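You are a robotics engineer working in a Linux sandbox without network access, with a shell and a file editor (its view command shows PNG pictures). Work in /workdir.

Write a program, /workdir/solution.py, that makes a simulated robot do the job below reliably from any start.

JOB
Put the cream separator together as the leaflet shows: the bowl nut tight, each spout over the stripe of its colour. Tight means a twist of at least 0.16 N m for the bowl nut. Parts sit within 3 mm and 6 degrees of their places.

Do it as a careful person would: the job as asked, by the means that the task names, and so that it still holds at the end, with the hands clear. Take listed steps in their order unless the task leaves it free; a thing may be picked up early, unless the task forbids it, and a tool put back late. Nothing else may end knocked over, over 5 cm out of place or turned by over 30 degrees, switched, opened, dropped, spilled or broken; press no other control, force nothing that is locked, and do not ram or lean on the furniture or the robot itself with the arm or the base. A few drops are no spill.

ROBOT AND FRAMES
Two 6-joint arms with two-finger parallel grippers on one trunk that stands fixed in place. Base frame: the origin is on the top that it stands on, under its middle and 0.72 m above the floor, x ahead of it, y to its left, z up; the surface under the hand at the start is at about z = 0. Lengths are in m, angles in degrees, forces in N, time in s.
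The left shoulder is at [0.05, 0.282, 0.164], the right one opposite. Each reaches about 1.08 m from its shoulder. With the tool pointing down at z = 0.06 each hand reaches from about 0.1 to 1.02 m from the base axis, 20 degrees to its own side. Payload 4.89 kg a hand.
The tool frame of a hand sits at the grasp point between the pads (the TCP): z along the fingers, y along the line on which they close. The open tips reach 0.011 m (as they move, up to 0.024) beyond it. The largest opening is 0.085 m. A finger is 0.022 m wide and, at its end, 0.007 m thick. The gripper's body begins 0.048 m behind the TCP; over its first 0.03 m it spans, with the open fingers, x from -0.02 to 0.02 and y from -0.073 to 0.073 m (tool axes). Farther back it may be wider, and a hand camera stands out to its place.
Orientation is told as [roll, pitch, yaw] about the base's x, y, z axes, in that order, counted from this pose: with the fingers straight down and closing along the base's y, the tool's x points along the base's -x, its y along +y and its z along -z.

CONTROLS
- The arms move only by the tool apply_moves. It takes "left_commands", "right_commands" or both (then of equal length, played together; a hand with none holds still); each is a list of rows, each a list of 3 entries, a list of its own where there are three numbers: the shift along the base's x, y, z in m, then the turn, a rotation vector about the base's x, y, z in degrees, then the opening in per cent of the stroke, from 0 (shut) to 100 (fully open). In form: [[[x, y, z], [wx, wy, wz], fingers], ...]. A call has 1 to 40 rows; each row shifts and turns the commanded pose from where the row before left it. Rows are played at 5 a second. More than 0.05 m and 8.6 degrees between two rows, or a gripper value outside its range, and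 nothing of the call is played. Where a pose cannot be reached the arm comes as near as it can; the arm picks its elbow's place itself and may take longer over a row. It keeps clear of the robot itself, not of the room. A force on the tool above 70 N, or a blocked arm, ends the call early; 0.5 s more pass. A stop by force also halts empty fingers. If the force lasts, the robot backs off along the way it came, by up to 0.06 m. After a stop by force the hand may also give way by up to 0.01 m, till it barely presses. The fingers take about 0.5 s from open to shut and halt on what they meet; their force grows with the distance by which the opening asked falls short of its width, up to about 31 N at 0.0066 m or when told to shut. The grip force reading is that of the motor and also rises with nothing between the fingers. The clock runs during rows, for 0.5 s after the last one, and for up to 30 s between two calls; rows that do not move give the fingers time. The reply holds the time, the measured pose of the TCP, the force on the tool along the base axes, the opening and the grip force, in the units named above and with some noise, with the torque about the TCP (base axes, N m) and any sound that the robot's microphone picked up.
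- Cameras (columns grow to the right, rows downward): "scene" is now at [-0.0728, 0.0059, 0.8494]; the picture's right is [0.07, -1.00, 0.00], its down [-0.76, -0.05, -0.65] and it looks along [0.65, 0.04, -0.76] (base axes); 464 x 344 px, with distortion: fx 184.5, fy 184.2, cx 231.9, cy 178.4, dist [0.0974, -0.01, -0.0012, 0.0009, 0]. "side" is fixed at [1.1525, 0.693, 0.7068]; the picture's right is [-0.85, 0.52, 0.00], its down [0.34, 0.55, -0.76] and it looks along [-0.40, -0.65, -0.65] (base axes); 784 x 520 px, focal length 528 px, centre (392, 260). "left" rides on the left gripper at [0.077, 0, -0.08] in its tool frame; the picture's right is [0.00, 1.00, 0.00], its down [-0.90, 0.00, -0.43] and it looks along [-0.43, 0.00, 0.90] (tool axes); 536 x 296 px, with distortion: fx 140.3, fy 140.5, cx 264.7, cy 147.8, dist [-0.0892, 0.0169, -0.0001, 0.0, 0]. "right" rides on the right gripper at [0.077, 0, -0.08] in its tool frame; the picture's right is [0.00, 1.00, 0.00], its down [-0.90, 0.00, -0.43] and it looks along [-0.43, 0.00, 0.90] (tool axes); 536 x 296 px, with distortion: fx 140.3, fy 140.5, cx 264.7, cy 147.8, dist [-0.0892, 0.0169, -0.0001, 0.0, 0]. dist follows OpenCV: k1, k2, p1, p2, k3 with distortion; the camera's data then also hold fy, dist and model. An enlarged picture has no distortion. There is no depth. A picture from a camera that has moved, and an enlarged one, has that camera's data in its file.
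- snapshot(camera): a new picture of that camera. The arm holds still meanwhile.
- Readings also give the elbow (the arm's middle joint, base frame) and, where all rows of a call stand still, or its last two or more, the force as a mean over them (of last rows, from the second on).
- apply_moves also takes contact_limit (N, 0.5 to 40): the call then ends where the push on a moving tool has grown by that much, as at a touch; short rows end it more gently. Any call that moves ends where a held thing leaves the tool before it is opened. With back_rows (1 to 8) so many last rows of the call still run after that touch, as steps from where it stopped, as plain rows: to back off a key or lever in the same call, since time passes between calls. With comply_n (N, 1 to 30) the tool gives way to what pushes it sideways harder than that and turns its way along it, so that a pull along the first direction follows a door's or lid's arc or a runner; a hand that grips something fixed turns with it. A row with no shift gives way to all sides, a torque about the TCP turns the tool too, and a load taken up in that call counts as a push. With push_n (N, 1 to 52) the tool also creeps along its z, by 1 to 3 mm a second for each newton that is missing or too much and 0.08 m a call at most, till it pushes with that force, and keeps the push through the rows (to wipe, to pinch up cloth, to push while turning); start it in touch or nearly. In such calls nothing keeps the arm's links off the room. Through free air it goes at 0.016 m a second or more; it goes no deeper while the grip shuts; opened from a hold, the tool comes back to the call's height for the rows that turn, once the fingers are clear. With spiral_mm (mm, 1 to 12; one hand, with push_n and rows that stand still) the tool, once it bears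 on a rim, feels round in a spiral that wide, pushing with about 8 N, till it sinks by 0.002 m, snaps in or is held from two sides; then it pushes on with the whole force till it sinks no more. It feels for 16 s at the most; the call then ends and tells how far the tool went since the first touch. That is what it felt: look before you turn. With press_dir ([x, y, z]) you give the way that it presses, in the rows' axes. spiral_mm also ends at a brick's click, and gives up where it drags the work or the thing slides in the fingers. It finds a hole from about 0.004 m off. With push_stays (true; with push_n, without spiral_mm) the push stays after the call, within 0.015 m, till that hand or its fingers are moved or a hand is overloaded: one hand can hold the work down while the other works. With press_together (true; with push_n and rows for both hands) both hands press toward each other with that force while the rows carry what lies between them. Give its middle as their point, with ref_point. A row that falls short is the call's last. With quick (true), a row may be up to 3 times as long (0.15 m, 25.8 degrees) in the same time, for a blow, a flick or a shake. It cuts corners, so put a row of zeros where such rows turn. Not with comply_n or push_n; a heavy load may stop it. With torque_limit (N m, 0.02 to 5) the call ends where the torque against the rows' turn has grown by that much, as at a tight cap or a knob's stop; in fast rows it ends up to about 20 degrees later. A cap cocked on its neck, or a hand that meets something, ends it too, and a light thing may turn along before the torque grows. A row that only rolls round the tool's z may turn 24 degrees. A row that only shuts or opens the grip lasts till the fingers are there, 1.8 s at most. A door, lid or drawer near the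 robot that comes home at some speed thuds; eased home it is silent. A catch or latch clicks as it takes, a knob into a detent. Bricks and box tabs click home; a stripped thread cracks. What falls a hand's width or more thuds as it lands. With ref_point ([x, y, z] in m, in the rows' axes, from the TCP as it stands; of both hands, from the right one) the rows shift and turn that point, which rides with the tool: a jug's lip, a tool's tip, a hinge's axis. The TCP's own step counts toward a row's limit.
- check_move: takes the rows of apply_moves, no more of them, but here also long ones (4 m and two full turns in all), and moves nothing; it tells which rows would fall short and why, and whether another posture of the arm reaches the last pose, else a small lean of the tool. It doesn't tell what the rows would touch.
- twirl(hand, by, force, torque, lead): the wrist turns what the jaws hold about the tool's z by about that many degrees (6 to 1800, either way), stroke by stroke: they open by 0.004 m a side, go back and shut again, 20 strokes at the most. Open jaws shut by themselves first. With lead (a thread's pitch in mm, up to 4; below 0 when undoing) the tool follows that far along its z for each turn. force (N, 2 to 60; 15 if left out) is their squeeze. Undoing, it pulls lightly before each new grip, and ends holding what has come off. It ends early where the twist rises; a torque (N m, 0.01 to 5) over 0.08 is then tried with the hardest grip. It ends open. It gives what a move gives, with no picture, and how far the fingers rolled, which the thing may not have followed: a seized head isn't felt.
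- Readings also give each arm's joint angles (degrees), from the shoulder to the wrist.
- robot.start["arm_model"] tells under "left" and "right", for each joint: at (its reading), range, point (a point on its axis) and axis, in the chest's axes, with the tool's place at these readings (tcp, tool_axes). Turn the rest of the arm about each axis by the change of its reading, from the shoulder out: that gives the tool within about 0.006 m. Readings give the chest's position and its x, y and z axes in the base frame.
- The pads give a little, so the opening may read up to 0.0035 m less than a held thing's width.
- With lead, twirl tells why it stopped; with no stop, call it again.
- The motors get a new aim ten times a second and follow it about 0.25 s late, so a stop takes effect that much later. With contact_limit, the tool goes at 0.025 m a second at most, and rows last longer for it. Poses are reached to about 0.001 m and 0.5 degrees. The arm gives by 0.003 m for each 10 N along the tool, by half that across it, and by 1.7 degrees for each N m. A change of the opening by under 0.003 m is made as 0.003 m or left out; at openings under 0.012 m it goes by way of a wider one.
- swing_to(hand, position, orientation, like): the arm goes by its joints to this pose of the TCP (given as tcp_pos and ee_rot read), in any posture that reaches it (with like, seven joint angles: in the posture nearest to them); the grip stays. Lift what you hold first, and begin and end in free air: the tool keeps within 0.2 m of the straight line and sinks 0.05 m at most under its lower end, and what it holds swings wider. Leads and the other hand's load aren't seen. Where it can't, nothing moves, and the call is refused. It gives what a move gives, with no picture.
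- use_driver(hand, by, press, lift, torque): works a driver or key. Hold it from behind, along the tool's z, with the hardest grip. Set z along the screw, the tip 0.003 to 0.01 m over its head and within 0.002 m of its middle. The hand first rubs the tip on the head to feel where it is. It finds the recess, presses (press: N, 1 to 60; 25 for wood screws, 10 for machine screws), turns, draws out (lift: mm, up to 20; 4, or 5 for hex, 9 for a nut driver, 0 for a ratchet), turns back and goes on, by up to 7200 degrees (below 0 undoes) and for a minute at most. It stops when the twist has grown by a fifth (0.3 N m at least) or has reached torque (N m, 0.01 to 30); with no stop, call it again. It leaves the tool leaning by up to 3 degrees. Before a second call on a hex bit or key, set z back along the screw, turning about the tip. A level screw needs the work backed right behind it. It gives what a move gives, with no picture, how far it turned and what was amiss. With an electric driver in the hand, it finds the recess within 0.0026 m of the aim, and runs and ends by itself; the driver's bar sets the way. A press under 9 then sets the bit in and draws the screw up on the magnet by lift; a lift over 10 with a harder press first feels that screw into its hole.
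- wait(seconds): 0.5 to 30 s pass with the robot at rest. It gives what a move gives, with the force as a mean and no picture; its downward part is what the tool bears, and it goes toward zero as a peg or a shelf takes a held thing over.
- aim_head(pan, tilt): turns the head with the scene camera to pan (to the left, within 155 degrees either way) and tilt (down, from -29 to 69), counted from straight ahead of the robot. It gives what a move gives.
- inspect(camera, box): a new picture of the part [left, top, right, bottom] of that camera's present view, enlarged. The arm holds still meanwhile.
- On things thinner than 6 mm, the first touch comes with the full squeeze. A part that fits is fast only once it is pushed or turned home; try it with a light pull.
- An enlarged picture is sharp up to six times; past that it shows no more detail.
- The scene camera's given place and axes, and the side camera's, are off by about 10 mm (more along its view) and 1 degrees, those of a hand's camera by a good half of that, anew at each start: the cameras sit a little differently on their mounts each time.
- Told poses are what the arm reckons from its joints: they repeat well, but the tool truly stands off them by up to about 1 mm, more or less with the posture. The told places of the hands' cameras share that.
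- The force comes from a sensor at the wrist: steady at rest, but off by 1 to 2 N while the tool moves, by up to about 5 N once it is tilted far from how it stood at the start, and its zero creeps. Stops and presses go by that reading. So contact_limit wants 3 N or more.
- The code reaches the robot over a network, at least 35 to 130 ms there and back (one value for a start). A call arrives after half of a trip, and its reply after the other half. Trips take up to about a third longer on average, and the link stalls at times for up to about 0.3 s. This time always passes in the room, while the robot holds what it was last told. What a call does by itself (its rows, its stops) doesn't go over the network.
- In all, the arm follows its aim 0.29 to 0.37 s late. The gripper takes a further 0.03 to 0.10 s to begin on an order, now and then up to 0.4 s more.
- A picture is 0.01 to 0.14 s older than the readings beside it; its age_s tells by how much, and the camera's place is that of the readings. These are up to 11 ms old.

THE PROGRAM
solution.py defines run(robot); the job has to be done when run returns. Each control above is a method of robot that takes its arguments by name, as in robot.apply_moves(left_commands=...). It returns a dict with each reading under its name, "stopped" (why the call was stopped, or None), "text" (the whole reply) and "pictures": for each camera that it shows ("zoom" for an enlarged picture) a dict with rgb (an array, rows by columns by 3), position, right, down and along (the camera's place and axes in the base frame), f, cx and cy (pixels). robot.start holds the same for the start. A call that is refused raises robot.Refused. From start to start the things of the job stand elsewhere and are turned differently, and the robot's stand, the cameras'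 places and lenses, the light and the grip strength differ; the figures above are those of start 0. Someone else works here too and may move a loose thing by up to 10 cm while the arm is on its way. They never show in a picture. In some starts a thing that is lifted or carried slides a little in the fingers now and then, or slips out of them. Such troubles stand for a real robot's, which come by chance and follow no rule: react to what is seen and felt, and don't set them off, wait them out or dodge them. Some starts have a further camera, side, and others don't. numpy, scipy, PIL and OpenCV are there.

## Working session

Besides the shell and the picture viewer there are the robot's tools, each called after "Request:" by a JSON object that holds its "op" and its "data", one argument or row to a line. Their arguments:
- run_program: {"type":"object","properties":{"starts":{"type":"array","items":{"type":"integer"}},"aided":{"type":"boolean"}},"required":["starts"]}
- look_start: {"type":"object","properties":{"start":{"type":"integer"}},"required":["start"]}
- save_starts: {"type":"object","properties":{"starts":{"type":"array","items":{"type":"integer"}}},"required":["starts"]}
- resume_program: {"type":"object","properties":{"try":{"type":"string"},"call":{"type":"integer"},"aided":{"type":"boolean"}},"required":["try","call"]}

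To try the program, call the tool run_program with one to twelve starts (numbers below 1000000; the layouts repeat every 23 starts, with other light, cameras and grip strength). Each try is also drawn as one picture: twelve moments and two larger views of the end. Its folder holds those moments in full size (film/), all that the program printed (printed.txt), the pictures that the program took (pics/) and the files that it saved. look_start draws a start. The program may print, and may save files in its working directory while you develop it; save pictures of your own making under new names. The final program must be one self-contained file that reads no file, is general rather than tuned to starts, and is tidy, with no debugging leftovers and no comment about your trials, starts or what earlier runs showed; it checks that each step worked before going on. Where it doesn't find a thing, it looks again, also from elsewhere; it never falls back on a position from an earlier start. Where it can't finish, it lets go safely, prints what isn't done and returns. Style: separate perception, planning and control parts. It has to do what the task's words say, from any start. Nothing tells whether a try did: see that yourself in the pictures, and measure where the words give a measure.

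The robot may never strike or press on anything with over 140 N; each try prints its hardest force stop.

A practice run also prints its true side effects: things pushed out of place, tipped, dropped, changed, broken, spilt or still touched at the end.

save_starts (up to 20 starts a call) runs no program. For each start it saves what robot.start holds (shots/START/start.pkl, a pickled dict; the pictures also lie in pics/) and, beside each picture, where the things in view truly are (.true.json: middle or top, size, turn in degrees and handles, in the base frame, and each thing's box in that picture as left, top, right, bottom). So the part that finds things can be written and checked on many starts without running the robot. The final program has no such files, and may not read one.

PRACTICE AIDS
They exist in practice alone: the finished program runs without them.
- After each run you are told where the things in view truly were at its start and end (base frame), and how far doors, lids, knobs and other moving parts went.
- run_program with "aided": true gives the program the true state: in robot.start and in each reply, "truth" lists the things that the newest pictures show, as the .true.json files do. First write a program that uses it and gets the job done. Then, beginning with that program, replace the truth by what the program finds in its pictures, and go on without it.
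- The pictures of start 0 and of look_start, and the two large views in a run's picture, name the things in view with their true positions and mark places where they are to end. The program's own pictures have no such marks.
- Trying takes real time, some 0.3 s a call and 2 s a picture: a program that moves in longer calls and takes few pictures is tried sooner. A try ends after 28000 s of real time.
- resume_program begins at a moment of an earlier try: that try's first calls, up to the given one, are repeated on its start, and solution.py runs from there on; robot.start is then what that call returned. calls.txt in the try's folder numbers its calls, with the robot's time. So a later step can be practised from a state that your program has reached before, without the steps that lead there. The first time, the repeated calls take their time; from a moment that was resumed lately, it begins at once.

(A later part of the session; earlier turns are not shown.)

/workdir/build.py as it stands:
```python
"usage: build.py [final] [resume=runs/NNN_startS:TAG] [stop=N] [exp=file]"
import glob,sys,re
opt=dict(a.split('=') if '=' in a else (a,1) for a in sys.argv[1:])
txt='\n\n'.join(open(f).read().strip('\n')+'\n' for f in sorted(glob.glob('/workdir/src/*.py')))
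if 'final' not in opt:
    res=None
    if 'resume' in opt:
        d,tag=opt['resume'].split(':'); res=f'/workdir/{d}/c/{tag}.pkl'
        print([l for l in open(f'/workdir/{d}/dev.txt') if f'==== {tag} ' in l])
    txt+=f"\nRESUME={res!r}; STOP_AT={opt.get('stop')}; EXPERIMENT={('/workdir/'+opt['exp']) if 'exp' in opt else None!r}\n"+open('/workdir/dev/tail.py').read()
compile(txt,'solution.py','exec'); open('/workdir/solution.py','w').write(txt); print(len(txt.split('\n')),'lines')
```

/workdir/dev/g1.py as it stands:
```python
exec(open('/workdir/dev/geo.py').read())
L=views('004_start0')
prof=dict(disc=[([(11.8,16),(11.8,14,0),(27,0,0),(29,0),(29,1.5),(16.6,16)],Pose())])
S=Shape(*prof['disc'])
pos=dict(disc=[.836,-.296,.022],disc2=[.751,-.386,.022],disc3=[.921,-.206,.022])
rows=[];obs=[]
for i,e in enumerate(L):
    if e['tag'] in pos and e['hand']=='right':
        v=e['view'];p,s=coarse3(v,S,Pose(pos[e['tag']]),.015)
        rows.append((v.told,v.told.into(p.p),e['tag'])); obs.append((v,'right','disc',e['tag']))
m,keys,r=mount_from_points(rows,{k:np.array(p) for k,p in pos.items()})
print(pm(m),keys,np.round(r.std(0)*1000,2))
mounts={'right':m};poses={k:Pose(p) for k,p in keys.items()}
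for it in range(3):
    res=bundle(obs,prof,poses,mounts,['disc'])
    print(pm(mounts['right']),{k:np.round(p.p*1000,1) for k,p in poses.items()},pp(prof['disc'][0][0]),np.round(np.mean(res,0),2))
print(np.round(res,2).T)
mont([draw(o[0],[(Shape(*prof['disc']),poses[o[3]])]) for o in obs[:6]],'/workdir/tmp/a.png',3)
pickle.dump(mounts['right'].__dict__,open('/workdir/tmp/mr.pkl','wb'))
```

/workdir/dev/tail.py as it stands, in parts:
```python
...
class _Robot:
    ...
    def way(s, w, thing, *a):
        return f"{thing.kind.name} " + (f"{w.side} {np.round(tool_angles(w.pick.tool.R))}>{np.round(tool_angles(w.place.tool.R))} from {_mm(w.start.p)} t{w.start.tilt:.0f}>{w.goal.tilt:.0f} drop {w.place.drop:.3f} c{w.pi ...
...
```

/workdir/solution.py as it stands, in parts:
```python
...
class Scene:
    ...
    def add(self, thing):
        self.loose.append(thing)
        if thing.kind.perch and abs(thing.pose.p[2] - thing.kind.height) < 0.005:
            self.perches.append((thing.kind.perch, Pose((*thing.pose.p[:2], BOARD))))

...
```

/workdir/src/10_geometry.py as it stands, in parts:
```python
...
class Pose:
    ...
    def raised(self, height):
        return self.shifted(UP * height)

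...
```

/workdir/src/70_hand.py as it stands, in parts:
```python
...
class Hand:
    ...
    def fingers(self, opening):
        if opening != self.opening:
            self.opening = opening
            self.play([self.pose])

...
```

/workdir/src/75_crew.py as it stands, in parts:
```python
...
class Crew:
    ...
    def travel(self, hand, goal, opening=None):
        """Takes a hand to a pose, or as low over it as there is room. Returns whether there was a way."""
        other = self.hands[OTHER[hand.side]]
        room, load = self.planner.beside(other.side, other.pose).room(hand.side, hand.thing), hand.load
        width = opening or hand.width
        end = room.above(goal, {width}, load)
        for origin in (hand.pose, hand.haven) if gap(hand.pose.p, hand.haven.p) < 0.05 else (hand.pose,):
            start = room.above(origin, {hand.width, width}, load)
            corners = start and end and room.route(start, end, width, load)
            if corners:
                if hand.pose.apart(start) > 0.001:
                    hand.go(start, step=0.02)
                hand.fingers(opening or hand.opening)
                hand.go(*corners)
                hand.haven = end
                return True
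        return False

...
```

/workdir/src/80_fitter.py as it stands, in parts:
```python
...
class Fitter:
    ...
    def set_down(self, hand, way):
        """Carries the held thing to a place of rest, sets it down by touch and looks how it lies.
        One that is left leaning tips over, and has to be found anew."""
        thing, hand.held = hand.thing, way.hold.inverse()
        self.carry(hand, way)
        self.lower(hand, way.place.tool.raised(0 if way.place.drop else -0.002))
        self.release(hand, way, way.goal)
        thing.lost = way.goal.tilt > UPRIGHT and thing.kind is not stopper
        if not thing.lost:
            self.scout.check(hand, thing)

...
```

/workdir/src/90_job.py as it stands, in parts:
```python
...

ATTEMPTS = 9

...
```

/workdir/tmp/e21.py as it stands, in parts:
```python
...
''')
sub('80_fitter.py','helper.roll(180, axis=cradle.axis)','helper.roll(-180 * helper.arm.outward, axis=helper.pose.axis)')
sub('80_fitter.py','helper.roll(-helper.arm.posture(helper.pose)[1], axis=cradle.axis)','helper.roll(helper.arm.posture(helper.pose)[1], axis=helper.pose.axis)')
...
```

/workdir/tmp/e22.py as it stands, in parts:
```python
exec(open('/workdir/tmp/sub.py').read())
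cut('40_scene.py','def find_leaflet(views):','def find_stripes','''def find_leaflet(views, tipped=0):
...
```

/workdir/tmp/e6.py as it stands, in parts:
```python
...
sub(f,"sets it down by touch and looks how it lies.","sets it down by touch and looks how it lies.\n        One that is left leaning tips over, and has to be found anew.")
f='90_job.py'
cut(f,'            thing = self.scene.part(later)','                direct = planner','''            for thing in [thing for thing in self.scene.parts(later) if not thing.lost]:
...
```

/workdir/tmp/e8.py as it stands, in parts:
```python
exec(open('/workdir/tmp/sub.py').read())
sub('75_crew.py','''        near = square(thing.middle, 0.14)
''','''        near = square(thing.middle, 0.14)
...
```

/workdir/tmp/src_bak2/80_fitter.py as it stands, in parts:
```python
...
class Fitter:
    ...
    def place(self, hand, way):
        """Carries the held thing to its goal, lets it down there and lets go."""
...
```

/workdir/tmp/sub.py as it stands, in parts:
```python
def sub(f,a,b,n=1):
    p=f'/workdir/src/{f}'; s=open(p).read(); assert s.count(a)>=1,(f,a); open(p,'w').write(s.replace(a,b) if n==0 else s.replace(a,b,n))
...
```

```bash
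cd /workdir; cat src/00_head.py src/20_parts.py src/55_room.py src/50_arm.py
```

```text
"""Puts a cream separator together with a two-armed robot."""

import heapq
from contextlib import suppress
from copy import copy
from dataclasses import dataclass, field, replace
from functools import cached_property, lru_cache
from itertools import product

import cv2
import numpy as np
from scipy.spatial.transform import Rotation
# --------------------------------------------------------------------------- models: the gripper and the parts

STROKE = 0.0853


def finger_reach(width):
    """How far the finger tips stand out beyond the TCP at an opening."""
    return float(min(0.0241, np.sqrt(0.05715 ** 2 - (width / 2 - 0.0052) ** 2) - 0.0321))


def finger_blocks(width, grown=0.0):
    """Boxes in the tool frame that cover the fingers and the palm; the two pads come first."""
    tip, half = finger_reach(width), width / 2
    one = [((-0.011, half, tip - 0.038), (0.011, half + 0.0075, tip)),
           ((-0.009, half + 0.002, tip - 0.04), (0.009, half + 0.014, tip - 0.013)),
           ((-0.02, half, tip - 0.055), (0.02, half + 0.018, tip - 0.037)),
           ((-0.014, half + 0.018, tip - 0.055), (0.014, half + 0.033, tip - 0.037)),
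           ((-0.02, min(half, 0.014), -0.095), (0.02, min(half + 0.055, 0.074), tip - 0.052))]
    boxes = [box for lo, hi in one for box in ((lo, hi), ((lo[0], -hi[1], lo[2]), (hi[0], -lo[1], hi[2])))]
    boxes.append(((-0.022, -0.045, -0.08), (0.022, 0.045, -0.048)))
    return [Block(np.array(lo) - grown, np.array(hi) + grown) for lo, hi in boxes]


HOUSING = [Block((-0.034, -0.034, -0.125), (0.034, 0.034, -0.082)),
           Block((0.064, -0.018, -0.12), (0.102, 0.018, -0.078)),
           Block((0.034, -0.01, -0.132), (0.07, 0.01, -0.105)),
           Block((-0.058, -0.022, -0.125), (-0.034, 0.022, -0.073))]


def spout(height):
    """The outlet tube of a spout; it points along the part's x."""
    return Lathe([(0, 0), (9.4, 0, 0), (9.4, 70), (6.4, 70), (6.4, 60, 0), (0, 60)]), Pose(
        (0.0475, 0, height * MM), turn("y", 90))


def post(radius, height):
    return Lathe([(0, 0), (radius, 0), (radius, height), (0, height)])


BASE = Shape(Lathe([(0, 0), (70, 0), (70, 10), (62.3, 13.8, 0), (62, 58, 0), (57.5, 66.5, 0), (54, 70.2),
                    (44.4, 70.2, 0), (44.4, 73, 0), (42, 76.3), (4.5, 76.3, 0), (4.5, 85.7, 0), (2.5, 89.7, 0),
                    (0, 90.5)]))
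FOOT = Shape(Lathe([(0, 0), (15, 0, 0), (15, 10, 0), (36, 11), (36, 15.6), (29, 15.6, 0), (29, 17.7), (27, 19.7),
                    (5.8, 19.7, 0), (5.8, 80.7), (6, 93, 0), (5, 96), (0, 96)]))
RING = Shape(Lathe([(30, 0), (35.5, 0), (35.5, 4.8), (30, 4.8)]), spacing=0.003)
DISTRIBUTOR = Shape(Lathe([(6.5, 0, 0), (26, 0), (26, 2), (16.3, 15), (11, 15, 0), (11, 52, 0), (9, 58), (6.5, 58)]))
DISC = Shape(Lathe([(11.6, 16.5), (11.6, 14.5, 0), (26, 0, 0), (29, 0), (29, 2), (16.5, 16.5)]))
TOP_CONE = Shape(Lathe([(26, 0, 0), (29, 0), (29, 2), (16.5, 16.5), (14.8, 16.5, 0), (14.8, 27), (11.6, 27),
                        (11.6, 14.5, 0)]))
HOOD = Shape(Lathe([(33, 0, 0), (35.5, 0), (35.5, 34.5), (19.5, 51.5), (19.5, 62.7), (18.5, 63.7), (6.8, 63.7),
                    (6.8, 60, 0), (17, 60, 0), (17, 50, 0), (33, 33, 0)]))
NUT = Shape(Lathe([(6.3, 0), (14.7, 0), (14.7, 13.2), (6.3, 13.2)]), spacing=0.003)
MILK_SPOUT = Shape(Lathe([(44.7, 0, 0), (48.6, 0), (48.6, 86.3), (44.7, 86.3), (44.7, 64, 0), (40, 64, 0), (24.3, 83),
                          (24.3, 80, 0), (40, 61, 0), (44.7, 61, 0)]), spout(73))
CREAM_SPOUT = Shape(Lathe([(44, 0, 0), (44, 6.4, 0), (48.6, 6.4), (48.6, 34), (44.9, 34), (44.9, 10, 0), (38, 10, 0),
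                           (20, 21), (20, 18, 0), (38, 7, 0), (41, 7, 0), (41, 0, 0)]), spout(20))
CHAMBER = Shape(Lathe([(0, 0), (44, 0, 0), (44, 6.6, 0), (48.5, 6.6), (48.5, 44.6), (44.8, 44.6), (44.8, 10.6), (0, 10.6)]))
FLOAT = Shape(Lathe([(0, 0), (39, 0), (39, 10.7), (8, 13.4), (8, 26.5), (5.9, 28.4), (0, 28.4)]))
TANK = Shape(Lathe([(0, 0), (44, 0, 0), (44, 7, 0), (52, 7, 0), (75, 25, 0), (88, 45, 0), (92.1, 80.5), (88.8, 80.5),
                    (85, 47, 0), (72, 27, 0), (48.5, 10.3), (11.8, 10.3, 0), (11.8, 32.5), (8, 32.5), (5.6, 28, 0),
                    (5.6, 10.2, 0), (0, 10.2)]), spacing=0.005)
STOPPER = Shape(Lathe([(0, 0), (3, 0), (5, 5, 0), (5, 60, 0), (0, 60)]),
                Lathe([(0, 60), (6.5, 60), (11, 65, 0), (11, 80, 0), (8, 83), (0, 83)]), spacing=0.003)
PLANK = Block((-0.146, -0.429, -0.01), (0.24, 0.445, 0))
DRYING_BOARD = Shape(PLANK, spacing=0.1)
HOLDER = Shape(Lathe([(5.9, 0, 0), (24, 0), (24, 28.2), (5.9, 28.2)]))
PEG = Shape(post(13, 28))
RAILS = Shape(Block((-0.04, -0.024, 0), (0.04, -0.016, 0.012)), Block((-0.04, 0.016, 0), (0.04, 0.024, 0.012)))
EASEL_LEAN, EASEL_DEPTH = 29.3, 0.195
LEAFLET = Shape(Block((-0.003, -0.211, 0), (0, 0.211, 0.3)), spacing=0.012)
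LEAFLET_ROOM = Shape(Block((-0.008, -0.216, 0), (0.005, 0.216, 0.305)), spacing=0.1)
DASHER = Shape(Lathe([(0, 135), (28, 135, 0), (28, 137), (15, 137, 0), (15, 158.5), (4, 158.5), (4, 137, 0), (0, 137)]))
DASHER_BLADES = Shape(post(58, 143), spacing=0.02)
OPEN_HAND = Shape(*finger_blocks(STROKE), *HOUSING, spacing=0.03)
TURNING_HAND = Shape(Lathe([(0, -160), (106, -160), (106, -76), (78, -76), (78, -28), (58, -28), (58, -13), (36, -13),
                            (36, 24), (0, 24)]), spacing=0.02)
# --------------------------------------------------------------------------- planning: free space

CLOSE, WIDE = 0.002, 0.014
TRAVEL_FLOOR = 0.10


@lru_cache(maxsize=None)
def gripper_points(millimetres):
    """Points on the gripper at an opening, each with the room that it needs beyond that of the pads."""
    blocks = finger_blocks(millimetres * MM) + HOUSING
    skins = [block.surface(0.005 if k < 4 else 0.009)[0] for k, block in enumerate(blocks)]
    needs = [np.full(len(skin), 0.0 if k < 4 else 0.002 if k < 11 else 0.005) for k, skin in enumerate(skins)]
    return np.vstack(skins), np.concatenate(needs)


def link_balls(links):
    """Balls, as centres and radii, that fill an arm's links."""
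    chains = [np.linspace(a, b, int(np.linalg.norm(b - a) / 0.025) + 2) for a, b, _ in links]
    return np.vstack(chains), np.concatenate([np.full(len(chain), link[2]) for chain, link in zip(chains, links)])


def load_points(shape, held):
    """Some points on a shape that is held at a pose in the tool's frame."""
    return held.out(shape.skin[::len(shape.skin) // 500 + 1])


class Room:
    """What one arm has to keep clear of: solids as (shape, pose), the table top and the other arm's links.
    It travels above all that stands loose on the table, since that may have been moved."""

    def __init__(self, arm, solids, other):
        self.arm, self.solids, self.other = arm, solids, link_balls(other)

    def _clearance(self, points, needs, enough, floor):
        least = min(enough, (points[:, 2] - needs).min() - floor)
        low, high = points.min(0) - needs.max() - enough, points.max(0) + needs.max() + enough
        for shape, pose in self.solids:
            if least < 0:
                break
            middle = pose.out(shape.middle)
            if (middle > low - shape.radius).all() and (middle < high + shape.radius).all():
                inside = pose.into(points)
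                reach = (needs + least)[:, None]
                near = ((inside > shape.bounds.low - reach) & (inside < shape.bounds.high + reach)).all(1)
                if near.any():
                    least = min(least, (shape.distance(inside[near]) - needs[near]).min())
        return least

    def arm_room(self, tool, enough=CLOSE):
        """The least free space round the arm's links; -1 if the arm can't be there."""
        links, roll, spare = self.arm.posture(tool)
        if spare < SPARE_REACH or abs(roll) > self.arm.roll_range:
            return -1.0
        centres, radii = link_balls(links)
        apart = np.linalg.norm(centres[:, None] - self.other[0], axis=2) - radii[:, None] - self.other[1]
        return self._clearance(centres, radii + self.arm.berth, enough, BOARD) if apart.min() > WIDE else -1.0

    def clearance(self, tool, width, load=None, enough=WIDE, floor=TIP_FLOOR):
        """The least free space round the gripper and the points that it carries; -1 if the arm can't be there."""
        if self.arm_room(tool) < CLOSE:
            return -1.0
        points, needs = gripper_points(round(width / MM))
        if load is not None:
            points, needs = np.vstack([points, load]), np.pad(needs, (0, len(load)))
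        return self._clearance(tool.out(points), needs, enough, floor)

    def roomy(self, tool, width, load=None, margin=WIDE):
        """Whether the hand can travel through a pose."""
        return self.clearance(tool, width, load, margin, TRAVEL_FLOOR) >= margin

    def hover(self, tool, width, is_good, way=UP):
        """The nearest good pose on a free straight way off a pose, or None."""
        for far in np.arange(0.008, 0.25, 0.008):
            there = tool.shifted(way * far)
            if self.clearance(there, width, None, CLOSE) < CLOSE:
                break
            if far > 0.03 and is_good(there):
                return there
        return None

    def above(self, tool, widths, load):
        """The lowest pose at or over a pose through which the hand can travel with its fingers at these widths."""
        poses = (tool.raised(rise) for rise in np.arange(0, 0.25, 0.008))
        return next((at for at in poses if all(self.roomy(at, width, load, WIDE - 0.002) for width in widths)), None)

    def passable(self, a, b, width, load):
        """Whether the straight way between two poses is free; its start is taken for granted."""
        path = self.arm.glide(a, b, 0.018, 8.0)
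        return all(self.roomy(tool, width, load, WIDE - 0.003) for tool in path[::-4] + path)

    def route(self, a, b, width, load=None):
        """The corners of a short free way from a to b, or None."""
        nodes = [end.raised(rise) for end in (a, b) for rise in (0.04, 0.09, 0.15, 0.23)]
        halfway = self.arm.glide(a, b)
        for tool, (pull, inward), height in product((a, halfway[len(halfway) // 2], b), ((0.08, 0), (0.2, 0), (0.15, 0.12)),
                                                    (0.2, 0.3, 0.42)):
            shift = -level(self.arm.bearing(tool)) * pull - [0, inward * self.arm.outward, 0]
            nodes.append(Pose([*(tool.p + shift)[:2], height], tool.R))
        if self.passable(a, b, width, load):
            return [b]
        nodes = [b, a] + [node for node in nodes if self.roomy(node, width, load)]
        queue, came = [(0.0, 0.0, 1, 1)], {}
        while queue:
            _, cost, k, last = heapq.heappop(queue)
            if k in came or (k != last and not self.passable(nodes[last], nodes[k], width, load)):
                continue
            came[k] = last
            if k == 0:
                corners = []
                while k != 1:
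                    corners, k = [nodes[k], *corners], came[k]
                return corners
            for j in set(range(len(nodes))) - set(came):
                further = cost + np.linalg.norm(nodes[j].p - nodes[k].p) + 0.05
                heapq.heappush(queue, (further + np.linalg.norm(nodes[j].p - b.p), further, j, k))
        return None

    def vantage(self, camera, target, distance, turned, pitch):
        """A free pose of the open hand from which its camera looks down on the target, and a cost for how far it
        has to lean or keep off; or None. The hand is turned so far from the arm's bearing, and pitched to look aslant."""
        bearing = self.arm.bearing(Pose(target, DOWN))
        for further, (lean, sideways) in product((0, 0.08), [(0, 0), *product((12, 24, 36), (0, -50, 50))]):
            R = spin(level(bearing + sideways - 90) * np.radians(lean)) @ tool_axes(bearing + turned, pitch)
            tool = Pose(target - R @ (turn("y", -15) @ UP * (distance + further) + camera.p), R)
            if self.roomy(tool, STROKE):
                return tool, lean + 500 * further
        return None
# --------------------------------------------------------------------------- planning: the arms

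SPARE_REACH = 0.008
ACROSS = 55
USUAL_POSTURE = np.array([0, -5, 0, 85, 80, 90, 0])


class Arm:
    """The kinematics of one arm with its elbow up, measured off the robot's own model. Its berth is
    the extra room that its links are given."""

    def __init__(self, model, chest):
        point, axis = np.array(model["point"]) + chest, np.array(model["axis"])
        self.root, side = point[0], axis[1]
        centre = point[5] + axis[5] * ((point[6] - point[5]) @ axis[5])
        flat = point - np.outer((point - self.root) @ side, side)
        self.upper, self.fore = np.linalg.norm(flat[3] - flat[1]), np.linalg.norm(flat[4] - flat[3])
        self.upper_offset, self.fore_offset, self.offset = (np.array([point[1], point[3], centre]) - self.root) @ side
        self.wrist = np.linalg.norm(centre - point[5])
        self.hand = np.linalg.norm(np.array(model["tcp"]) + chest - centre)
        self.roll_range = model["range"][6][1] - 5
        self.outward, self.berth = np.sign(self.root[1]), 0.0
        self.joints = list(zip(point, axis, model["at"]))
        self.tool = Pose(np.array(model["tcp"]) + chest, np.transpose(model["tool_axes"]))

    def tool_at(self, angles):
        """The tool's pose at some joint angles."""
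        moved = Pose()
        for (point, axis, at), degrees in zip(self.joints, angles):
            R = spin(axis * np.radians(degrees - at))
            moved = moved * Pose(point - R @ point, R)
        return moved * self.tool

    @staticmethod
    def unfolding(angles):
        """The joint angles on the way from an odd posture to the usual one; none if it isn't odd."""
        far = np.abs(USUAL_POSTURE - angles).max()
        return np.linspace(angles, USUAL_POSTURE, int(far / 20) + 2)[1:] if far > 50 else []

    def bearing(self, tool):
        """The heading of the arm's plane with the tool at that pose."""
        centre = tool.p - tool.axis * self.hand - self.root
        return heading(centre) - np.degrees(np.arcsin(np.clip(self.offset / np.hypot(*centre[:2]), -1, 1)))

    def posture(self, tool):
        """The links as (one end, other end, radius), the wrist's roll and the reach that is left."""
        bearing = self.bearing(tool)
        out, side = level(bearing), level(bearing + 90)
        centre = tool.p - tool.axis * self.hand
        across = np.cross(tool.axis, side)
        forward = unit(across)
        wrist = centre - forward * self.wrist
        target = wrist - side * self.offset - self.root
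        span = np.linalg.norm(target)
        natural = np.linalg.norm(across) > 0.4 and span > 0.3 and -bearing * self.outward < ACROSS
        spare = self.upper + self.fore - span if natural else -1.0
        opening = np.arccos(np.clip((self.upper ** 2 + span ** 2 - self.fore ** 2) / (2 * self.upper * span), -1, 1))
        rise = np.arctan2(target[2], target @ out) + opening
        elbow = self.root + self.upper * (out * np.cos(rise) + UP * np.sin(rise))
        inner = side * np.sign(self.offset)
        bulge = elbow - 0.025 * unit(elbow - self.root) + side * self.upper_offset
        cuff = self.root + target + side * self.fore_offset
        links = [(self.root + side * self.upper_offset, elbow + side * self.upper_offset, 0.056),
                 (bulge + inner * 0.01, bulge - inner * 0.02, 0.080),
                 (elbow + side * self.upper_offset + inner * 0.02, elbow, 0.062),
                 (elbow + side * self.fore_offset, cuff, 0.045),
                 (cuff, cuff, 0.066),
                 (self.root + target - inner * 0.02, wrist, 0.047),
                 (wrist - forward * 0.02, centre, 0.047),
                 (centre - tool.axis * 0.02, tool.p - tool.axis * 0.125, 0.047)]
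        roll = np.degrees(np.arctan2(-tool.R[:, 1] @ forward, tool.R[:, 1] @ np.cross(forward, tool.axis)))
        return links, roll, spare

    def strain(self, tool):
        """A cost for a pose that grows as the arm nears the end of its reach or of its roll."""
        _, roll, spare = self.posture(tool)
        if spare < SPARE_REACH or abs(roll) > self.roll_range - 8:
            return np.inf
        return max(0.0, 1 - spare / 0.05) * 2 + (roll / self.roll_range) ** 4

    def glide(self, a, b, shift=0.045, swing=8.0):
        """Tool poses after a up to b, turning the way round that the wrist's range allows."""
        ends = np.array([tool_angles(a.R), tool_angles(b.R)])
        for angles, tool in zip(ends, (a, b)):
            straight = self.bearing(tool) + self.posture(tool)[1]
            angles[0] = straight + wrap(angles[0] - straight)
        turning = np.linalg.norm(ends[1] - ends[0])
        count = max(1, int(np.ceil(max(np.linalg.norm(b.p - a.p) / shift, turning / swing) - 1e-9)))
        return [Pose(a.p + (b.p - a.p) * s, tool_axes(*(ends[0] + (ends[1] - ends[0]) * s)))
                for s in np.arange(1, count + 1) / count]
```

```bash
cd /workdir; cp -r src tmp/src_bak7; cat > tmp/e20.py <<'E'
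exec(open('/workdir/tmp/sub.py').read())
sub('75_crew.py',"        width = opening or hand.width\n","        width, opening = (hand.width, hand.opening) if opening is None else (opening, opening)\n")
sub('75_crew.py',"hand.fingers(opening or hand.opening)","hand.fingers(opening)")
sub('90_job.py',"ATTEMPTS = 9","ATTEMPTS = 15")
sub('80_fitter.py',"raised(0 if way.place.drop else -0.002))","raised(0.002 if way.place.drop else -0.002))")
E
python3 tmp/e20.py; cat src/10_geometry.py src/30_vision.py src/35_fit.py
```

```text
# --------------------------------------------------------------------------- geometry

MM = 0.001
UP = np.array([0.0, 0.0, 1.0])
DOWN = np.diag([-1.0, 1.0, -1.0])


def unit(v):
    return v / np.linalg.norm(v, axis=-1, keepdims=True)


def turn(axis, degrees):
    return Rotation.from_euler(axis, degrees, degrees=True).as_matrix()


def spin(vector):
    """The rotation matrix of a rotation vector in radians."""
    return Rotation.from_rotvec(vector).as_matrix()


def between(a, b):
    """The shortest rotation that takes direction a to direction b."""
    return Rotation.align_vectors([b], [a])[0].as_matrix()


def angle(a, b):
    return float(np.degrees(np.arccos(np.clip(unit(a) @ unit(b), -1, 1))))


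def wrap(degrees):
    return (degrees + 180) % 360 - 180


def heading(v):
    return float(np.degrees(np.arctan2(v[1], v[0])))


def level(degrees):
    """The level unit vector with that heading."""
    return np.array([np.cos(np.radians(degrees)), np.sin(np.radians(degrees)), 0.0])


def gap(a, b):
    """The distance between two points as seen from above."""
    return float(np.hypot(a[0] - b[0], a[1] - b[1]))


def tool_axes(yaw, pitch=0.0, roll=0.0):
    """The axes of a tool that points down. A pitch above 0 leans the fingers away from the camera."""
    return turn("z", yaw) @ spin(np.radians([roll, -pitch, 0])) @ DOWN


def tool_angles(R):
    """The yaw, pitch and roll that tool_axes takes to these axes."""
    _, _, z, w = Rotation.from_matrix(R @ DOWN).as_quat()
    yaw = wrap(2 * np.degrees(np.arctan2(z, w)))
    lean = Rotation.from_matrix(turn("z", -yaw) @ R @ DOWN).as_rotvec(degrees=True)
    return np.array([yaw, -lean[1], lean[0]])


def drum(bottom, radius, height):
    """Points on the two rims of an upright cylinder."""
    rim = np.array([level(degrees) for degrees in range(0, 360, 20)]) * radius + bottom
    return np.vstack([rim, rim + UP * height])


class Pose:
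    """A place p and the axes R (as columns) of a frame."""

    def __init__(self, p=(0, 0, 0), R=None):
        self.p = np.array(p, float)
        self.R = np.eye(3) if R is None else np.array(R, float)

    def __mul__(self, other):
        return Pose(self.p + self.R @ other.p, self.R @ other.R)

    def inverse(self):
        return Pose(-self.R.T @ self.p, self.R.T)

    def out(self, points):
        return np.asarray(points) @ self.R.T + self.p

    def into(self, points):
        return (np.asarray(points) - self.p) @ self.R

    def shifted(self, shift):
        return Pose(self.p + shift, self.R)

    def raised(self, height):
        return self.shifted(UP * height)

    def apart(self, other):
        """How far two poses differ: their distance, and that of a turn on a lever of 50 mm."""
        return np.linalg.norm(self.p - other.p) + 0.05 * Rotation.from_matrix(self.R.T @ other.R).magnitude()

    @property
    def axis(self):
        return self.R[:, 2]

    @property
    def tilt(self):
        return angle(self.axis, UP)

    @property
    def yaw(self):
        return heading(self.R[:, 0])


class Lathe:
    """A turned solid. Its outline is (radius, height) in mm, counter-clockwise; a third entry 0
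    marks a corner that shows only as an outline."""

    def __init__(self, outline):
        self.corners = np.array([c[:2] for c in outline], float) * MM
        self.sharp = np.array([len(c) == 2 and c[0] > 0 for c in outline])
        self.sides = np.roll(self.corners, -1, axis=0) - self.corners
        self.normals = unit(self.sides)[:, ::-1] * [1, -1]
        self.real = self.corners[:, 0] + np.roll(self.corners[:, 0], -1) > 0

    @staticmethod
    def _round(rz, phi):
        rz = np.broadcast_to(rz, (len(phi), 2))
        return np.column_stack([rz[:, 0] * np.cos(phi), rz[:, 0] * np.sin(phi), rz[:, 1]])

    def edges(self, eye, spacing):
        """Points on the rims and on the outline as seen from eye, with tangents and normals."""
        found = []
        for k in np.flatnonzero(self.corners[:, 0] > 0):
            count = max(10, int(2 * np.pi * self.corners[k, 0] / spacing))
            phi = (np.arange(count) + 0.37 * k) * 2 * np.pi / count
            if not self.sharp[k]:
                rays = eye - self._round(self.corners[k], phi)
                phi = phi[np.prod([(self._round(self.normals[j], phi) * rays).sum(1) for j in (k - 1, k)], axis=0) < 0]
            found.append((self._round(self.corners[k], phi), self._round((1, 0), phi + np.pi / 2),
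                          self._round(unit(self.normals[k] + self.normals[k - 1]), phi)))
        for k in np.flatnonzero(self.real):
            corner, side, normal = self.corners[k], self.sides[k], self.normals[k]
            count = int(np.linalg.norm(side) / spacing)
            reach = normal[0] * np.hypot(eye[0], eye[1])
            need = normal[0] * corner[0] - normal[1] * (eye[2] - corner[1])
            if count and abs(need) < abs(reach):
                along = corner + side * (np.arange(count)[:, None] + 0.5) / count
                for sign in (-1, 1):
                    phi = np.full(count, np.arctan2(eye[1], eye[0]) + sign * np.arccos(need / reach))
                    found.append((self._round(along, phi), self._round(unit(side), phi), self._round(normal, phi)))
        return [np.vstack(column) for column in zip(*found)]

    def surface(self, spacing):
        """Points spread evenly over the surface, with their normals."""
        found = []
        for k in np.flatnonzero(self.real):
            rows = max(1, round(np.linalg.norm(self.sides[k]) / spacing))
            for row in range(rows):
                rz = self.corners[k] + self.sides[k] * (row + 0.5) / rows
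                count = max(4, int(2 * np.pi * rz[0] / spacing))
                phi = (np.arange(count) + 0.37 * row) * 2 * np.pi / count
                found.append((self._round(rz, phi), self._round(self.normals[k], phi)))
        return [np.vstack(column) for column in zip(*found)]

    def hides(self, points, eye):
        """Whether the solid lies between each point and the eye."""
        ray = eye - points
        (r0, z0), (dr, dz) = self.corners[self.real].T, self.sides[self.real].T
        dz = np.where(np.abs(dz) < 1e-6, 1e-6, dz)
        share0, share1 = (points[:, 2:] - z0) / dz, ray[:, 2:] / dz
        wide0, wide1 = r0 + dr * share0, dr * share1
        a = (ray[:, :2] ** 2).sum(1, keepdims=True) - wide1 ** 2
        b = (ray[:, :2] * points[:, :2]).sum(1, keepdims=True) - wide0 * wide1
        c = (points[:, :2] ** 2).sum(1, keepdims=True) - wide0 ** 2
        hidden = np.zeros(len(points), bool)
        with np.errstate(invalid="ignore", divide="ignore"):
            root = np.sqrt(b * b - a * c)
            for t in ((-b - root) / a, (-b + root) / a):
                share = share0 + t * share1
                hidden |= ((t > 0) & (t < 1) & (share >= 0) & (share <= 1)).any(1)
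        return hidden

    def distance(self, points):
        """How far the points lie outside the solid; below 0 within it."""
        rz = np.column_stack([np.hypot(points[:, 0], points[:, 1]), points[:, 2]])[:, None] - self.corners
        share = np.clip((rz * self.sides).sum(2) / (self.sides ** 2).sum(1), 0, 1)
        far = np.linalg.norm(rz - share[..., None] * self.sides, axis=2)[:, self.real].min(1)
        dr, dz = self.sides.T
        crossed = ((rz[..., 1] > 0) != (rz[..., 1] > dz)) & ((rz[..., 0] * dz - rz[..., 1] * dr) * dz < 0)
        return np.where(crossed.sum(1) % 2, -far, far)


class Block:
    """A box between two corners, given in m."""

    def __init__(self, low, high):
        self.low, self.high = np.array(low, float), np.array(high, float)

    @property
    def corners(self):
        return np.array(list(product(*zip(self.low, self.high))))

    def _grid(self, spacing):
        """Points all over the box, and for each the faces that it lies on (-1, 0 or 1 along each axis)."""
        counts = np.ceil((self.high - self.low) / spacing).astype(int)
        index = np.indices(counts + 1).reshape(3, -1).T
        return self.low + (self.high - self.low) * index / counts, (index == counts) * 1.0 - (index == 0)

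    def edges(self, eye, spacing):
        points, faces = self._grid(spacing)
        on = np.abs(faces).sum(1) == 2
        return points[on], 1 - np.abs(faces[on]), unit(faces[on])

    def surface(self, spacing):
        points, faces = self._grid(spacing)
        on = faces.any(1)
        return points[on], unit(faces[on])

    def hides(self, points, eye):
        ray = eye - points
        t = (np.array([self.low, self.high])[:, None] - points) / np.where(ray == 0, 1e-9, ray)
        enter, leave = t.min(0).max(1), t.max(0).min(1)
        return (enter < leave) & (leave > 0) & (enter < 1)

    def distance(self, points):
        beyond = np.maximum(self.low - points, points - self.high)
        return np.linalg.norm(np.maximum(beyond, 0), axis=1) + np.minimum(beyond.max(1), 0)


class Shape:
    """A rigid body made of solids, each given alone or as (solid, its pose in the body)."""

    def __init__(self, *pieces, spacing=0.004):
        self.pieces = [piece if isinstance(piece, tuple) else (piece, Pose()) for piece in pieces]
        skins = [(place, *solid.surface(spacing)) for solid, place in self.pieces]
        self.skin = np.vstack([place.out(points) for place, points, _ in skins])
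        self.normals = np.vstack([normals @ place.R.T for place, _, normals in skins])
        self.bounds = Block(self.skin.min(0) - spacing / 2, self.skin.max(0) + spacing / 2)
        self.middle = (self.bounds.low + self.bounds.high) / 2
        self.radius = np.linalg.norm(self.skin - self.middle, axis=1).max() + spacing

    @cached_property
    def parts(self):
        return [Shape(piece) for piece in self.pieces]

    def distance(self, points):
        return np.min([solid.distance(place.into(points)) for solid, place in self.pieces], axis=0)

    def lying(self, spot, direction, tilt):
        """The pose in which a turned body leans in a direction, with its middle over a spot of level ground."""
        R = turn("z", direction) @ turn("y", tilt)
        radii, heights = np.vstack([solid.corners for solid, _ in self.pieces]).T
        sunk = (radii * np.sin(np.radians(tilt)) - heights * R[2, 2]).max()
        return Pose(spot - R @ self.middle * [1, 1, 0] + UP * sunk, R)
# --------------------------------------------------------------------------- perception: pictures

def sample(image, uv):
    """The image's values at the pixels uv (any leading shape)."""
    flat = uv.reshape(-1, 2).astype(np.float32)
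    count, columns = len(flat), 4096
    if count > columns:
        flat = np.pad(flat, ((0, -count % columns), (0, 0))).reshape(-1, columns, 2)
    else:
        flat = np.pad(flat, ((0, 1), (0, 0)))[None]
    values = cv2.remap(image, flat, None, cv2.INTER_LINEAR, borderMode=cv2.BORDER_CONSTANT)
    return values.reshape(-1, *image.shape[2:])[:count].reshape(uv.shape[:-1] + image.shape[2:])


class View:
    """An undistorted picture with its camera, and the hand that carries the camera."""

    def __init__(self, picture, mount=None, tool=None, width=0.085):
        self.rgb = np.asarray(picture["rgb"])[..., :3].astype(np.float32)
        axes = np.column_stack([picture["right"], picture["down"], picture["along"]])
        self.told = Pose(picture["position"], Rotation.from_matrix(axes).as_matrix())
        self.f, self.centre = picture["f"], np.array([picture["cx"], picture["cy"]]) - 0.5
        self.size = np.array(self.rgb.shape[1::-1])
        self.tool, self.width = tool, width
        self._slopes, self._fields = None, {}
        self.mount(mount or Pose())

    def mount(self, mount):
        """Takes the camera to sit that far off its told place."""
        self.camera, self._mask = self.told * mount, None

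    def project(self, points):
        q = self.camera.into(points)
        return q[..., :2] / np.maximum(q[..., 2:], 1e-3) * self.f + self.centre

    def pixel_size(self, point):
        return max(self.camera.into(point)[2], 0.02) / self.f

    def frames(self, points, margin):
        """Whether the points lie in the picture, by a margin in pixels."""
        uv = self.project(points)
        return ((uv >= margin) & (uv < self.size - margin)).all(-1) & (self.camera.into(points)[..., 2] > 0.02)

    def shows(self, points):
        """Whether the points lie in the picture and are not behind the fingers."""
        shown = self.frames(points, 3)
        if self.tool is not None and shown.any():
            column, row = self.project(points[shown]).astype(int).T
            eye, inside = self.tool.into(self.camera.p), self.tool.into(points[shown])
            doubtful = np.flatnonzero(self.finger_mask[row, column])
            hidden = np.zeros(len(inside), bool)
            for block in finger_blocks(self.width, 0.0015) if len(doubtful) else ():
                hidden[doubtful] |= block.hides(inside[doubtful], eye)
            shown[shown] = ~hidden
        return shown

    @property
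    def finger_mask(self):
        if self._mask is None:
            self._mask = np.zeros(self.rgb.shape[:2], np.uint8)
            for block in finger_blocks(self.width, 0.0015):
                outline = np.clip(self.project(self.tool.out(block.surface(1.0)[0])), -1e4, 1e4)
                cv2.fillConvexPoly(self._mask, cv2.convexHull(outline.astype(np.int32)), 1)
        return self._mask

    @property
    def slopes(self):
        """Slopes of brightness and of two colour differences, along columns and along rows."""
        if self._slopes is None:
            log = np.log(self.rgb + 12) - 0.5 * np.log(270 - self.rgb)
            grey = cv2.GaussianBlur(log.mean(2), (0, 0), 0.8)
            hues = cv2.GaussianBlur(np.diff(log, axis=2), (0, 0), 1.1) * 1.5
            planes = np.dstack([grey, hues])
            self._slopes = [cv2.Scharr(planes, cv2.CV_32F, *way, scale=1 / 32) for way in ((1, 0), (0, 1))]
            strength = np.sqrt(sum((s ** 2).sum(2) for s in self._slopes))
            self.noise = max(0.004, float(np.percentile(strength[::3, ::3], 35)))
        return self._slopes

    def field(self, blur):
        """How clearly an edge runs through each pixel, as cosine and sine of twice its normal's angle."""
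        blur = max(0.5, round(blur * 2) / 2)
        if blur not in self._fields:
            gx, gy = self.slopes
            xx, yy, xy = (gx * gx).sum(2), (gy * gy).sum(2), (gx * gy).sum(2)
            raw = np.dstack([xx - yy, 2 * xy]) / (xx + yy + (4 * self.noise) ** 2)[..., None]
            self._fields[blur] = cv2.GaussianBlur(raw, (0, 0), blur)
        return self._fields[blur]

    def normals(self, points, tangents):
        along = unit(self.project(points + tangents * 1e-4) - self.project(points) + 1e-12)
        return along[:, ::-1] * [1, -1]

    def visible(self, points, normals, solids):
        """Whether the points can be seen past the solids, given as (shape, pose)."""
        seen = self.shows(points)
        lifted, rays = points + normals * 0.00008, unit(points - self.camera.p)
        for shape, pose in solids:
            aside = np.linalg.norm(np.cross(rays, pose.out(shape.middle) - self.camera.p), axis=1)
            for solid, place in shape.pieces:
                doubtful = seen & (aside < shape.radius)
                if doubtful.any():
                    frame = pose * place
                    seen[doubtful] = ~solid.hides(frame.into(lifted[doubtful]), frame.into(self.camera.p))
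        return seen

    def edges(self, shape, pose, spacing, others=()):
        """The points and tangents of the edges of a shape that this picture should show."""
        found = []
        for solid, place in shape.pieces:
            frame = pose * place
            points, tangents, normals = solid.edges(frame.into(self.camera.p), spacing)
            found.append((frame.out(points), tangents @ frame.R.T, normals @ frame.R.T))
        points, tangents, normals = (np.vstack(column) for column in zip(*found))
        seen = self.visible(points, normals, [(shape, pose), *others])
        return points[seen], tangents[seen]

    def colours(self, shape, pose, others=()):
        """The colours of the picture where it should show the shape's surface."""
        points, normals = pose.out(shape.skin), shape.normals @ pose.R.T
        facing = (unit(self.camera.p - points) * normals).sum(1) > 0.3
        points, normals = points[facing], normals[facing]
        return sample(self.rgb, self.project(points[self.visible(points, normals, [(shape, pose), *others])]))

    def agreement(self, points, tangents, blur, shifts=np.zeros((1, 3))):
        """For each shift and each edge point, how clearly the picture has that edge there (-1 to 1)."""
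        n = self.normals(points, tangents)
        doubled = np.column_stack([n[:, 0] ** 2 - n[:, 1] ** 2, 2 * n[:, 0] * n[:, 1]]).astype(np.float32)
        q = self.camera.into(points).astype(np.float32)[None] + (shifts @ self.camera.R).astype(np.float32)[:, None]
        uv = q[..., :2] * (self.f / np.maximum(q[..., 2:], 1e-3)) + self.centre.astype(np.float32)
        return np.einsum("knc,nc->kn", sample(self.field(blur), uv), doubled)

    def offsets(self, points, tangents, span):
        """For each edge point the distance in pixels to the picture's edge within span, how sure that
        is, and the change of that distance with the point's place."""
        uv, n = self.project(points), self.normals(points, tangents)
        steps = np.arange(-span, span + 0.01, 0.5)
        line = uv[:, None] + steps[:, None] * n[:, None]
        strip = line[:, :, None] + np.array([-1.5, 0, 1.5])[:, None] * (n[:, ::-1] * [1, -1])[:, None, None]
        gx, gy = (sample(s, strip).mean(2) for s in self.slopes)
        nx, ny = n[:, 0, None, None], n[:, 1, None, None]
        across = np.linalg.norm(gx * nx + gy * ny, axis=2)
        aslant = np.linalg.norm(gx * ny - gy * nx, axis=2)[:, 1:-1]
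        left, middle, right = across[:, :-2], across[:, 1:-1], across[:, 2:]
        sure = middle ** 2 / (middle ** 2 + (3 * self.noise) ** 2)
        sure *= (middle >= left) & (middle > right) & (aslant < 0.6 * middle)
        best = np.argmax(sure * middle ** 0.25 * np.exp(-(steps[1:-1] / span) ** 2), axis=1)
        left, middle, right, sure = (a[np.arange(len(best)), best] for a in (left, middle, right, sure))
        offset = steps[1:-1][best] + 0.25 * (left - right) / np.minimum(left - 2 * middle + right, -1e-9)
        q = self.camera.into(points)
        slope = np.column_stack([n, -(n * q[:, :2]).sum(1) / q[:, 2]]) * self.f / q[:, 2:]
        return np.where(sure > 0, offset, 0), sure, slope @ self.camera.R.T
# --------------------------------------------------------------------------- perception: fitting shapes to pictures


@dataclass
class Fit:
    """Where a shape lies, and the share of its edges that the pictures confirm."""
    pose: Pose
    support: float
    count: int


def spread(shift, tilt=0.0, yaw=0.0):
    """How far a pose may be off: along three axes in mm, then about them in degrees."""
    return np.concatenate([np.broadcast_to(shift, 3) * MM, np.radians([*np.broadcast_to(tilt, 2), yaw])]) + 1e-7


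def edge_terms(view, shape, pose, frame, span, others=()):
    """The normal equations of the small shift and turn, in a frame, that bring the shape's edges onto
    those of the picture; then how many edge points were found, and how many were looked for."""
    spacing = max(3 * view.pixel_size(frame.p), 0.0012)
    points, tangents = view.edges(shape, pose, spacing, others)
    if len(points) < 6:
        return np.zeros((6, 6)), np.zeros(6), 0.0, 0
    offsets, sure, slopes = view.offsets(points, tangents, span + 0.5)
    weights = sure * np.clip(1 - (offsets / span) ** 2, 0, 1) ** 2
    rows = np.hstack([slopes @ frame.R, np.cross(points - frame.p, slopes) @ frame.R])
    return (rows.T * weights) @ rows, rows.T @ (weights * offsets), weights.sum(), len(points)


def fit(views, shape, pose, leeway, others=(), frame=None, reach=0.002):
    """Moves a shape onto the pictures' edges that lie within some reach of its own. Its leeway counts
    in the frame, if one is given."""
    frame, moved = frame or Pose(pose.out(shape.middle)), np.zeros(6)
    for within in np.geomspace(reach, 0.0005, 3 + int(reach / 0.001)).tolist() + [0.0005]:
        spans = [np.clip(round(2 * within / view.pixel_size(frame.p)) / 2, 2, 20) for view in views]
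        terms = [edge_terms(view, shape, pose, frame, span, others) for view, span in zip(views, spans)]
        matrix, pull, found, count = (sum(column) for column in zip(*terms))
        trust = 16 / np.mean(spans) ** 2 * min(1.0, 60 / max(found, 1.0))
        step = np.linalg.solve(trust * matrix + np.diag(leeway ** -2), trust * pull - moved / leeway ** 2)
        moved += step
        pose = frame * Pose(step[:3], spin(step[3:])) * frame.inverse() * pose
    return Fit(pose, found / (count + 4), count)


def scan(views, shape, pose, shifts, step, others=()):
    """How well the pictures agree with the shape at each shift of its pose."""
    total, count = np.zeros(len(shifts)), 12
    for view in views:
        size = view.pixel_size(pose.out(shape.middle))
        points, tangents = view.edges(shape, pose, max(4 * size, min(shape.radius / 5, 0.012)), others)
        if len(points):
            total += view.agreement(points, tangents, 0.45 * step / size, shifts).sum(1)
            count += len(points)
    return total / count


def lattice(spans, step):
    """Shifts on a grid, within so much to either side along the three axes."""
    return np.array(list(product(*(np.arange(-int(span / step), int(span / step) + 1) * step for span in spans))))


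def locate(views, shape, poses, spans, leeway, others=(), frame=None, step=0.001):
    """Fits a shape that lies near one of some poses, within a span along each of the base's axes."""
    if not views:
        return Fit(poses[0], 0.0, 0)
    step = max(step, max(spans) / 10, 1.5 * min(view.pixel_size(poses[0].out(shape.middle)) for view in views))
    shifts = lattice(spans, step)
    scores = [scan(views, shape, pose, shifts, step, others) for pose in poses]
    fits = []
    for k in np.argsort([-score.max() for score in scores])[:3]:
        shift = shifts[scores[k].argmax()]
        fits.append(fit(views, shape, poses[k].shifted(shift), leeway, others, frame and frame.shifted(shift), 1.3 * step))
    return max(fits, key=lambda found: found.support)


def sweep(views, shape, rests, region, wanted, is_free, ground=None):
    """The likeliest free poses of a shape that lies in a region (a block) in one of the poses of rest.
    These count from the ground, if a function for its height is given."""
    step = float(np.clip(shape.radius / 14, 0.002, 0.004))
    shifts, cell = lattice((10 * step, 10 * step, 0), step * 0.999), 21 * step
    peaks = []
    for x, y in product(*(np.arange(region.low[k] + cell / 2, region.high[k] + cell / 2, cell) for k in (0, 1))):
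        near = [view for view in views if view.frames((x, y, rests[0].p[2]), -15)]
        if ground:
            shifts[:, 2] = ground(shifts + (x, y, 0))
        for rest in rests if near else ():
            pose = rest.shifted((x, y, 0))
            scores = scan(near, shape, pose, shifts, step)
            peaks.append((scores.max(), pose.shifted(shifts[scores.argmax()])))
    best = []
    for _, pose in sorted(peaks, key=lambda peak: -peak[0]):
        if len(best) < wanted and all(gap(pose.p, p.p) > 0.012 or angle(pose.axis, p.axis) > 30 for p in best):
            best += [pose] * is_free(pose)
    return best


def calibrate(views, shape, pose, mount):
    """The camera's true seat on its hand and the shape's pose, from views of it from several sides."""
    leeway = np.concatenate([spread((30, 30, 0.05)), spread(8, 0.8, 0.8)])
    own, moved = [], np.zeros(12)
    for view in views:
        view.mount(mount)
        own.append(locate([view], shape, [pose], (0.03, 0.03, 0.012), spread(20)).pose)
    for span in (2, 4, 3, 2, 2, 1.5):
        matrix, pull = np.diag(leeway ** -2), -moved / leeway ** 2
        for view, seen in zip(views, own):
            terms = edge_terms(view, shape, seen, Pose(seen.p), span)
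            R, lever = view.camera.R, np.cross(np.eye(3), seen.p - view.camera.p)
            rows = np.hstack([np.eye(6), -np.block([[R, -lever @ R], [np.zeros((3, 3)), R]])])
            trust = 4 * min(1.0, 60 / max(terms[2], 1.0))
            matrix += trust * rows.T @ terms[0] @ rows
            pull += trust * rows.T @ (terms[1] + terms[0][:, :3] @ (seen.p - pose.p))
        step = np.linalg.solve(matrix, pull)
        moved += step
        pose, mount = pose.shifted(step[:3]), mount * Pose(step[6:9], spin(step[9:]))
        own = [pose] * len(views)
        for view in views:
            view.mount(mount)
    return mount, pose
```

```bash
cd /workdir; grep -l Traceback runs/*/printed.txt; python3 build.py final; python3 - <<'E'
import ast,re
s=open('/workdir/solution.py').read(); t=ast.parse(s)
names=set()
for n in ast.walk(t):
    if isinstance(n,(ast.FunctionDef,ast.ClassDef)): names.add(n.name)
for n in t.body:
    if isinstance(n,ast.Assign):
        for x in ast.walk(n.targets[0]):
            if isinstance(x,ast.Name): names.add(x.id)
    if isinstance(n,(ast.Import,ast.ImportFrom)):
        for a in n.names: names.add(a.asname or a.name)
for n in ast.walk(t):
    if isinstance(n,ast.Attribute) and isinstance(n.ctx,ast.Store): names.add(n.attr)
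    if isinstance(n,ast.AnnAssign): names.add(n.target.id)
print([n for n in sorted(names) if len(re.findall(r'\b'+n+r'\b',s))<2])
print(max(len(l) for l in s.split('\n')), sum(len(l)>130 for l in s.split('\n')))
E
python3 -m pyflakes solution.py 2>&1 | head; python3 build.py exp=tmp/x_slip.py; cat tmp/g1.py
```

```text
runs/017_start0/printed.txt
2380 lines
['__mul__', 'run']
140 9
python3.13: No module named pyflakes
2504 lines
exec(open('/workdir/dev/rep.py').read())
import re
for d in sorted(glob.glob('/workdir/runs/02[3457]_*')):
    T=open(d+'/dev.txt').read(); run=d.split('/')[-1]
    if 'take_seat TANK' not in T: continue
    def tru(name,who='take_seat'):
        m=[x for x in re.finditer(rf'L(\d+) {who} {name} s(\S+) n\d+ d\((\S+)\).*?(?: \| true\((\S+)\).*)?\n',T)]
        if not m: return None,None
        m=m[-1]; r=L(run,int(m[1])); f=r[-1]
        return f.pose.p*1000, (None if not m[4] else (f.pose.p*1000+np.array(eval(m[4]))))
    try:
        f,ft=tru('FOOT'); b=ft[:2]
    except Exception as e: print(run,'x',e); continue
    cal=re.findall(r'calibrate (\w+) .*base \((\S+)\)',T)
    s=f'{run} '+' '.join(f"{h[0]}{np.round(np.array(eval(p))[:2]-b,1)}" for h,p in cal)
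    for n in ('HOOD','MILK_SPOUT','CREAM_SPOUT','CHAMBER','FLOAT','TANK'):
        f,ft=tru(n); s+=f" {n[:4]} {np.round(f[:2]-b,1)}"+(f"T{np.round(ft[:2]-b,1)}" if ft is not None and n!='HOOD' else '')
    hs=[re.findall(rf'fitting {n} (\w)\w+ \[.*?\]>\[ *(\S+) +(\S+)',T)[-1] for n in ('blue spout','yellow spout','float chamber','milk tank')]
    print(re.sub(r' +',' ',s).replace('[ ','['),' '.join(h[0]+h[1]+'/'+h[2] for h in hs))
```

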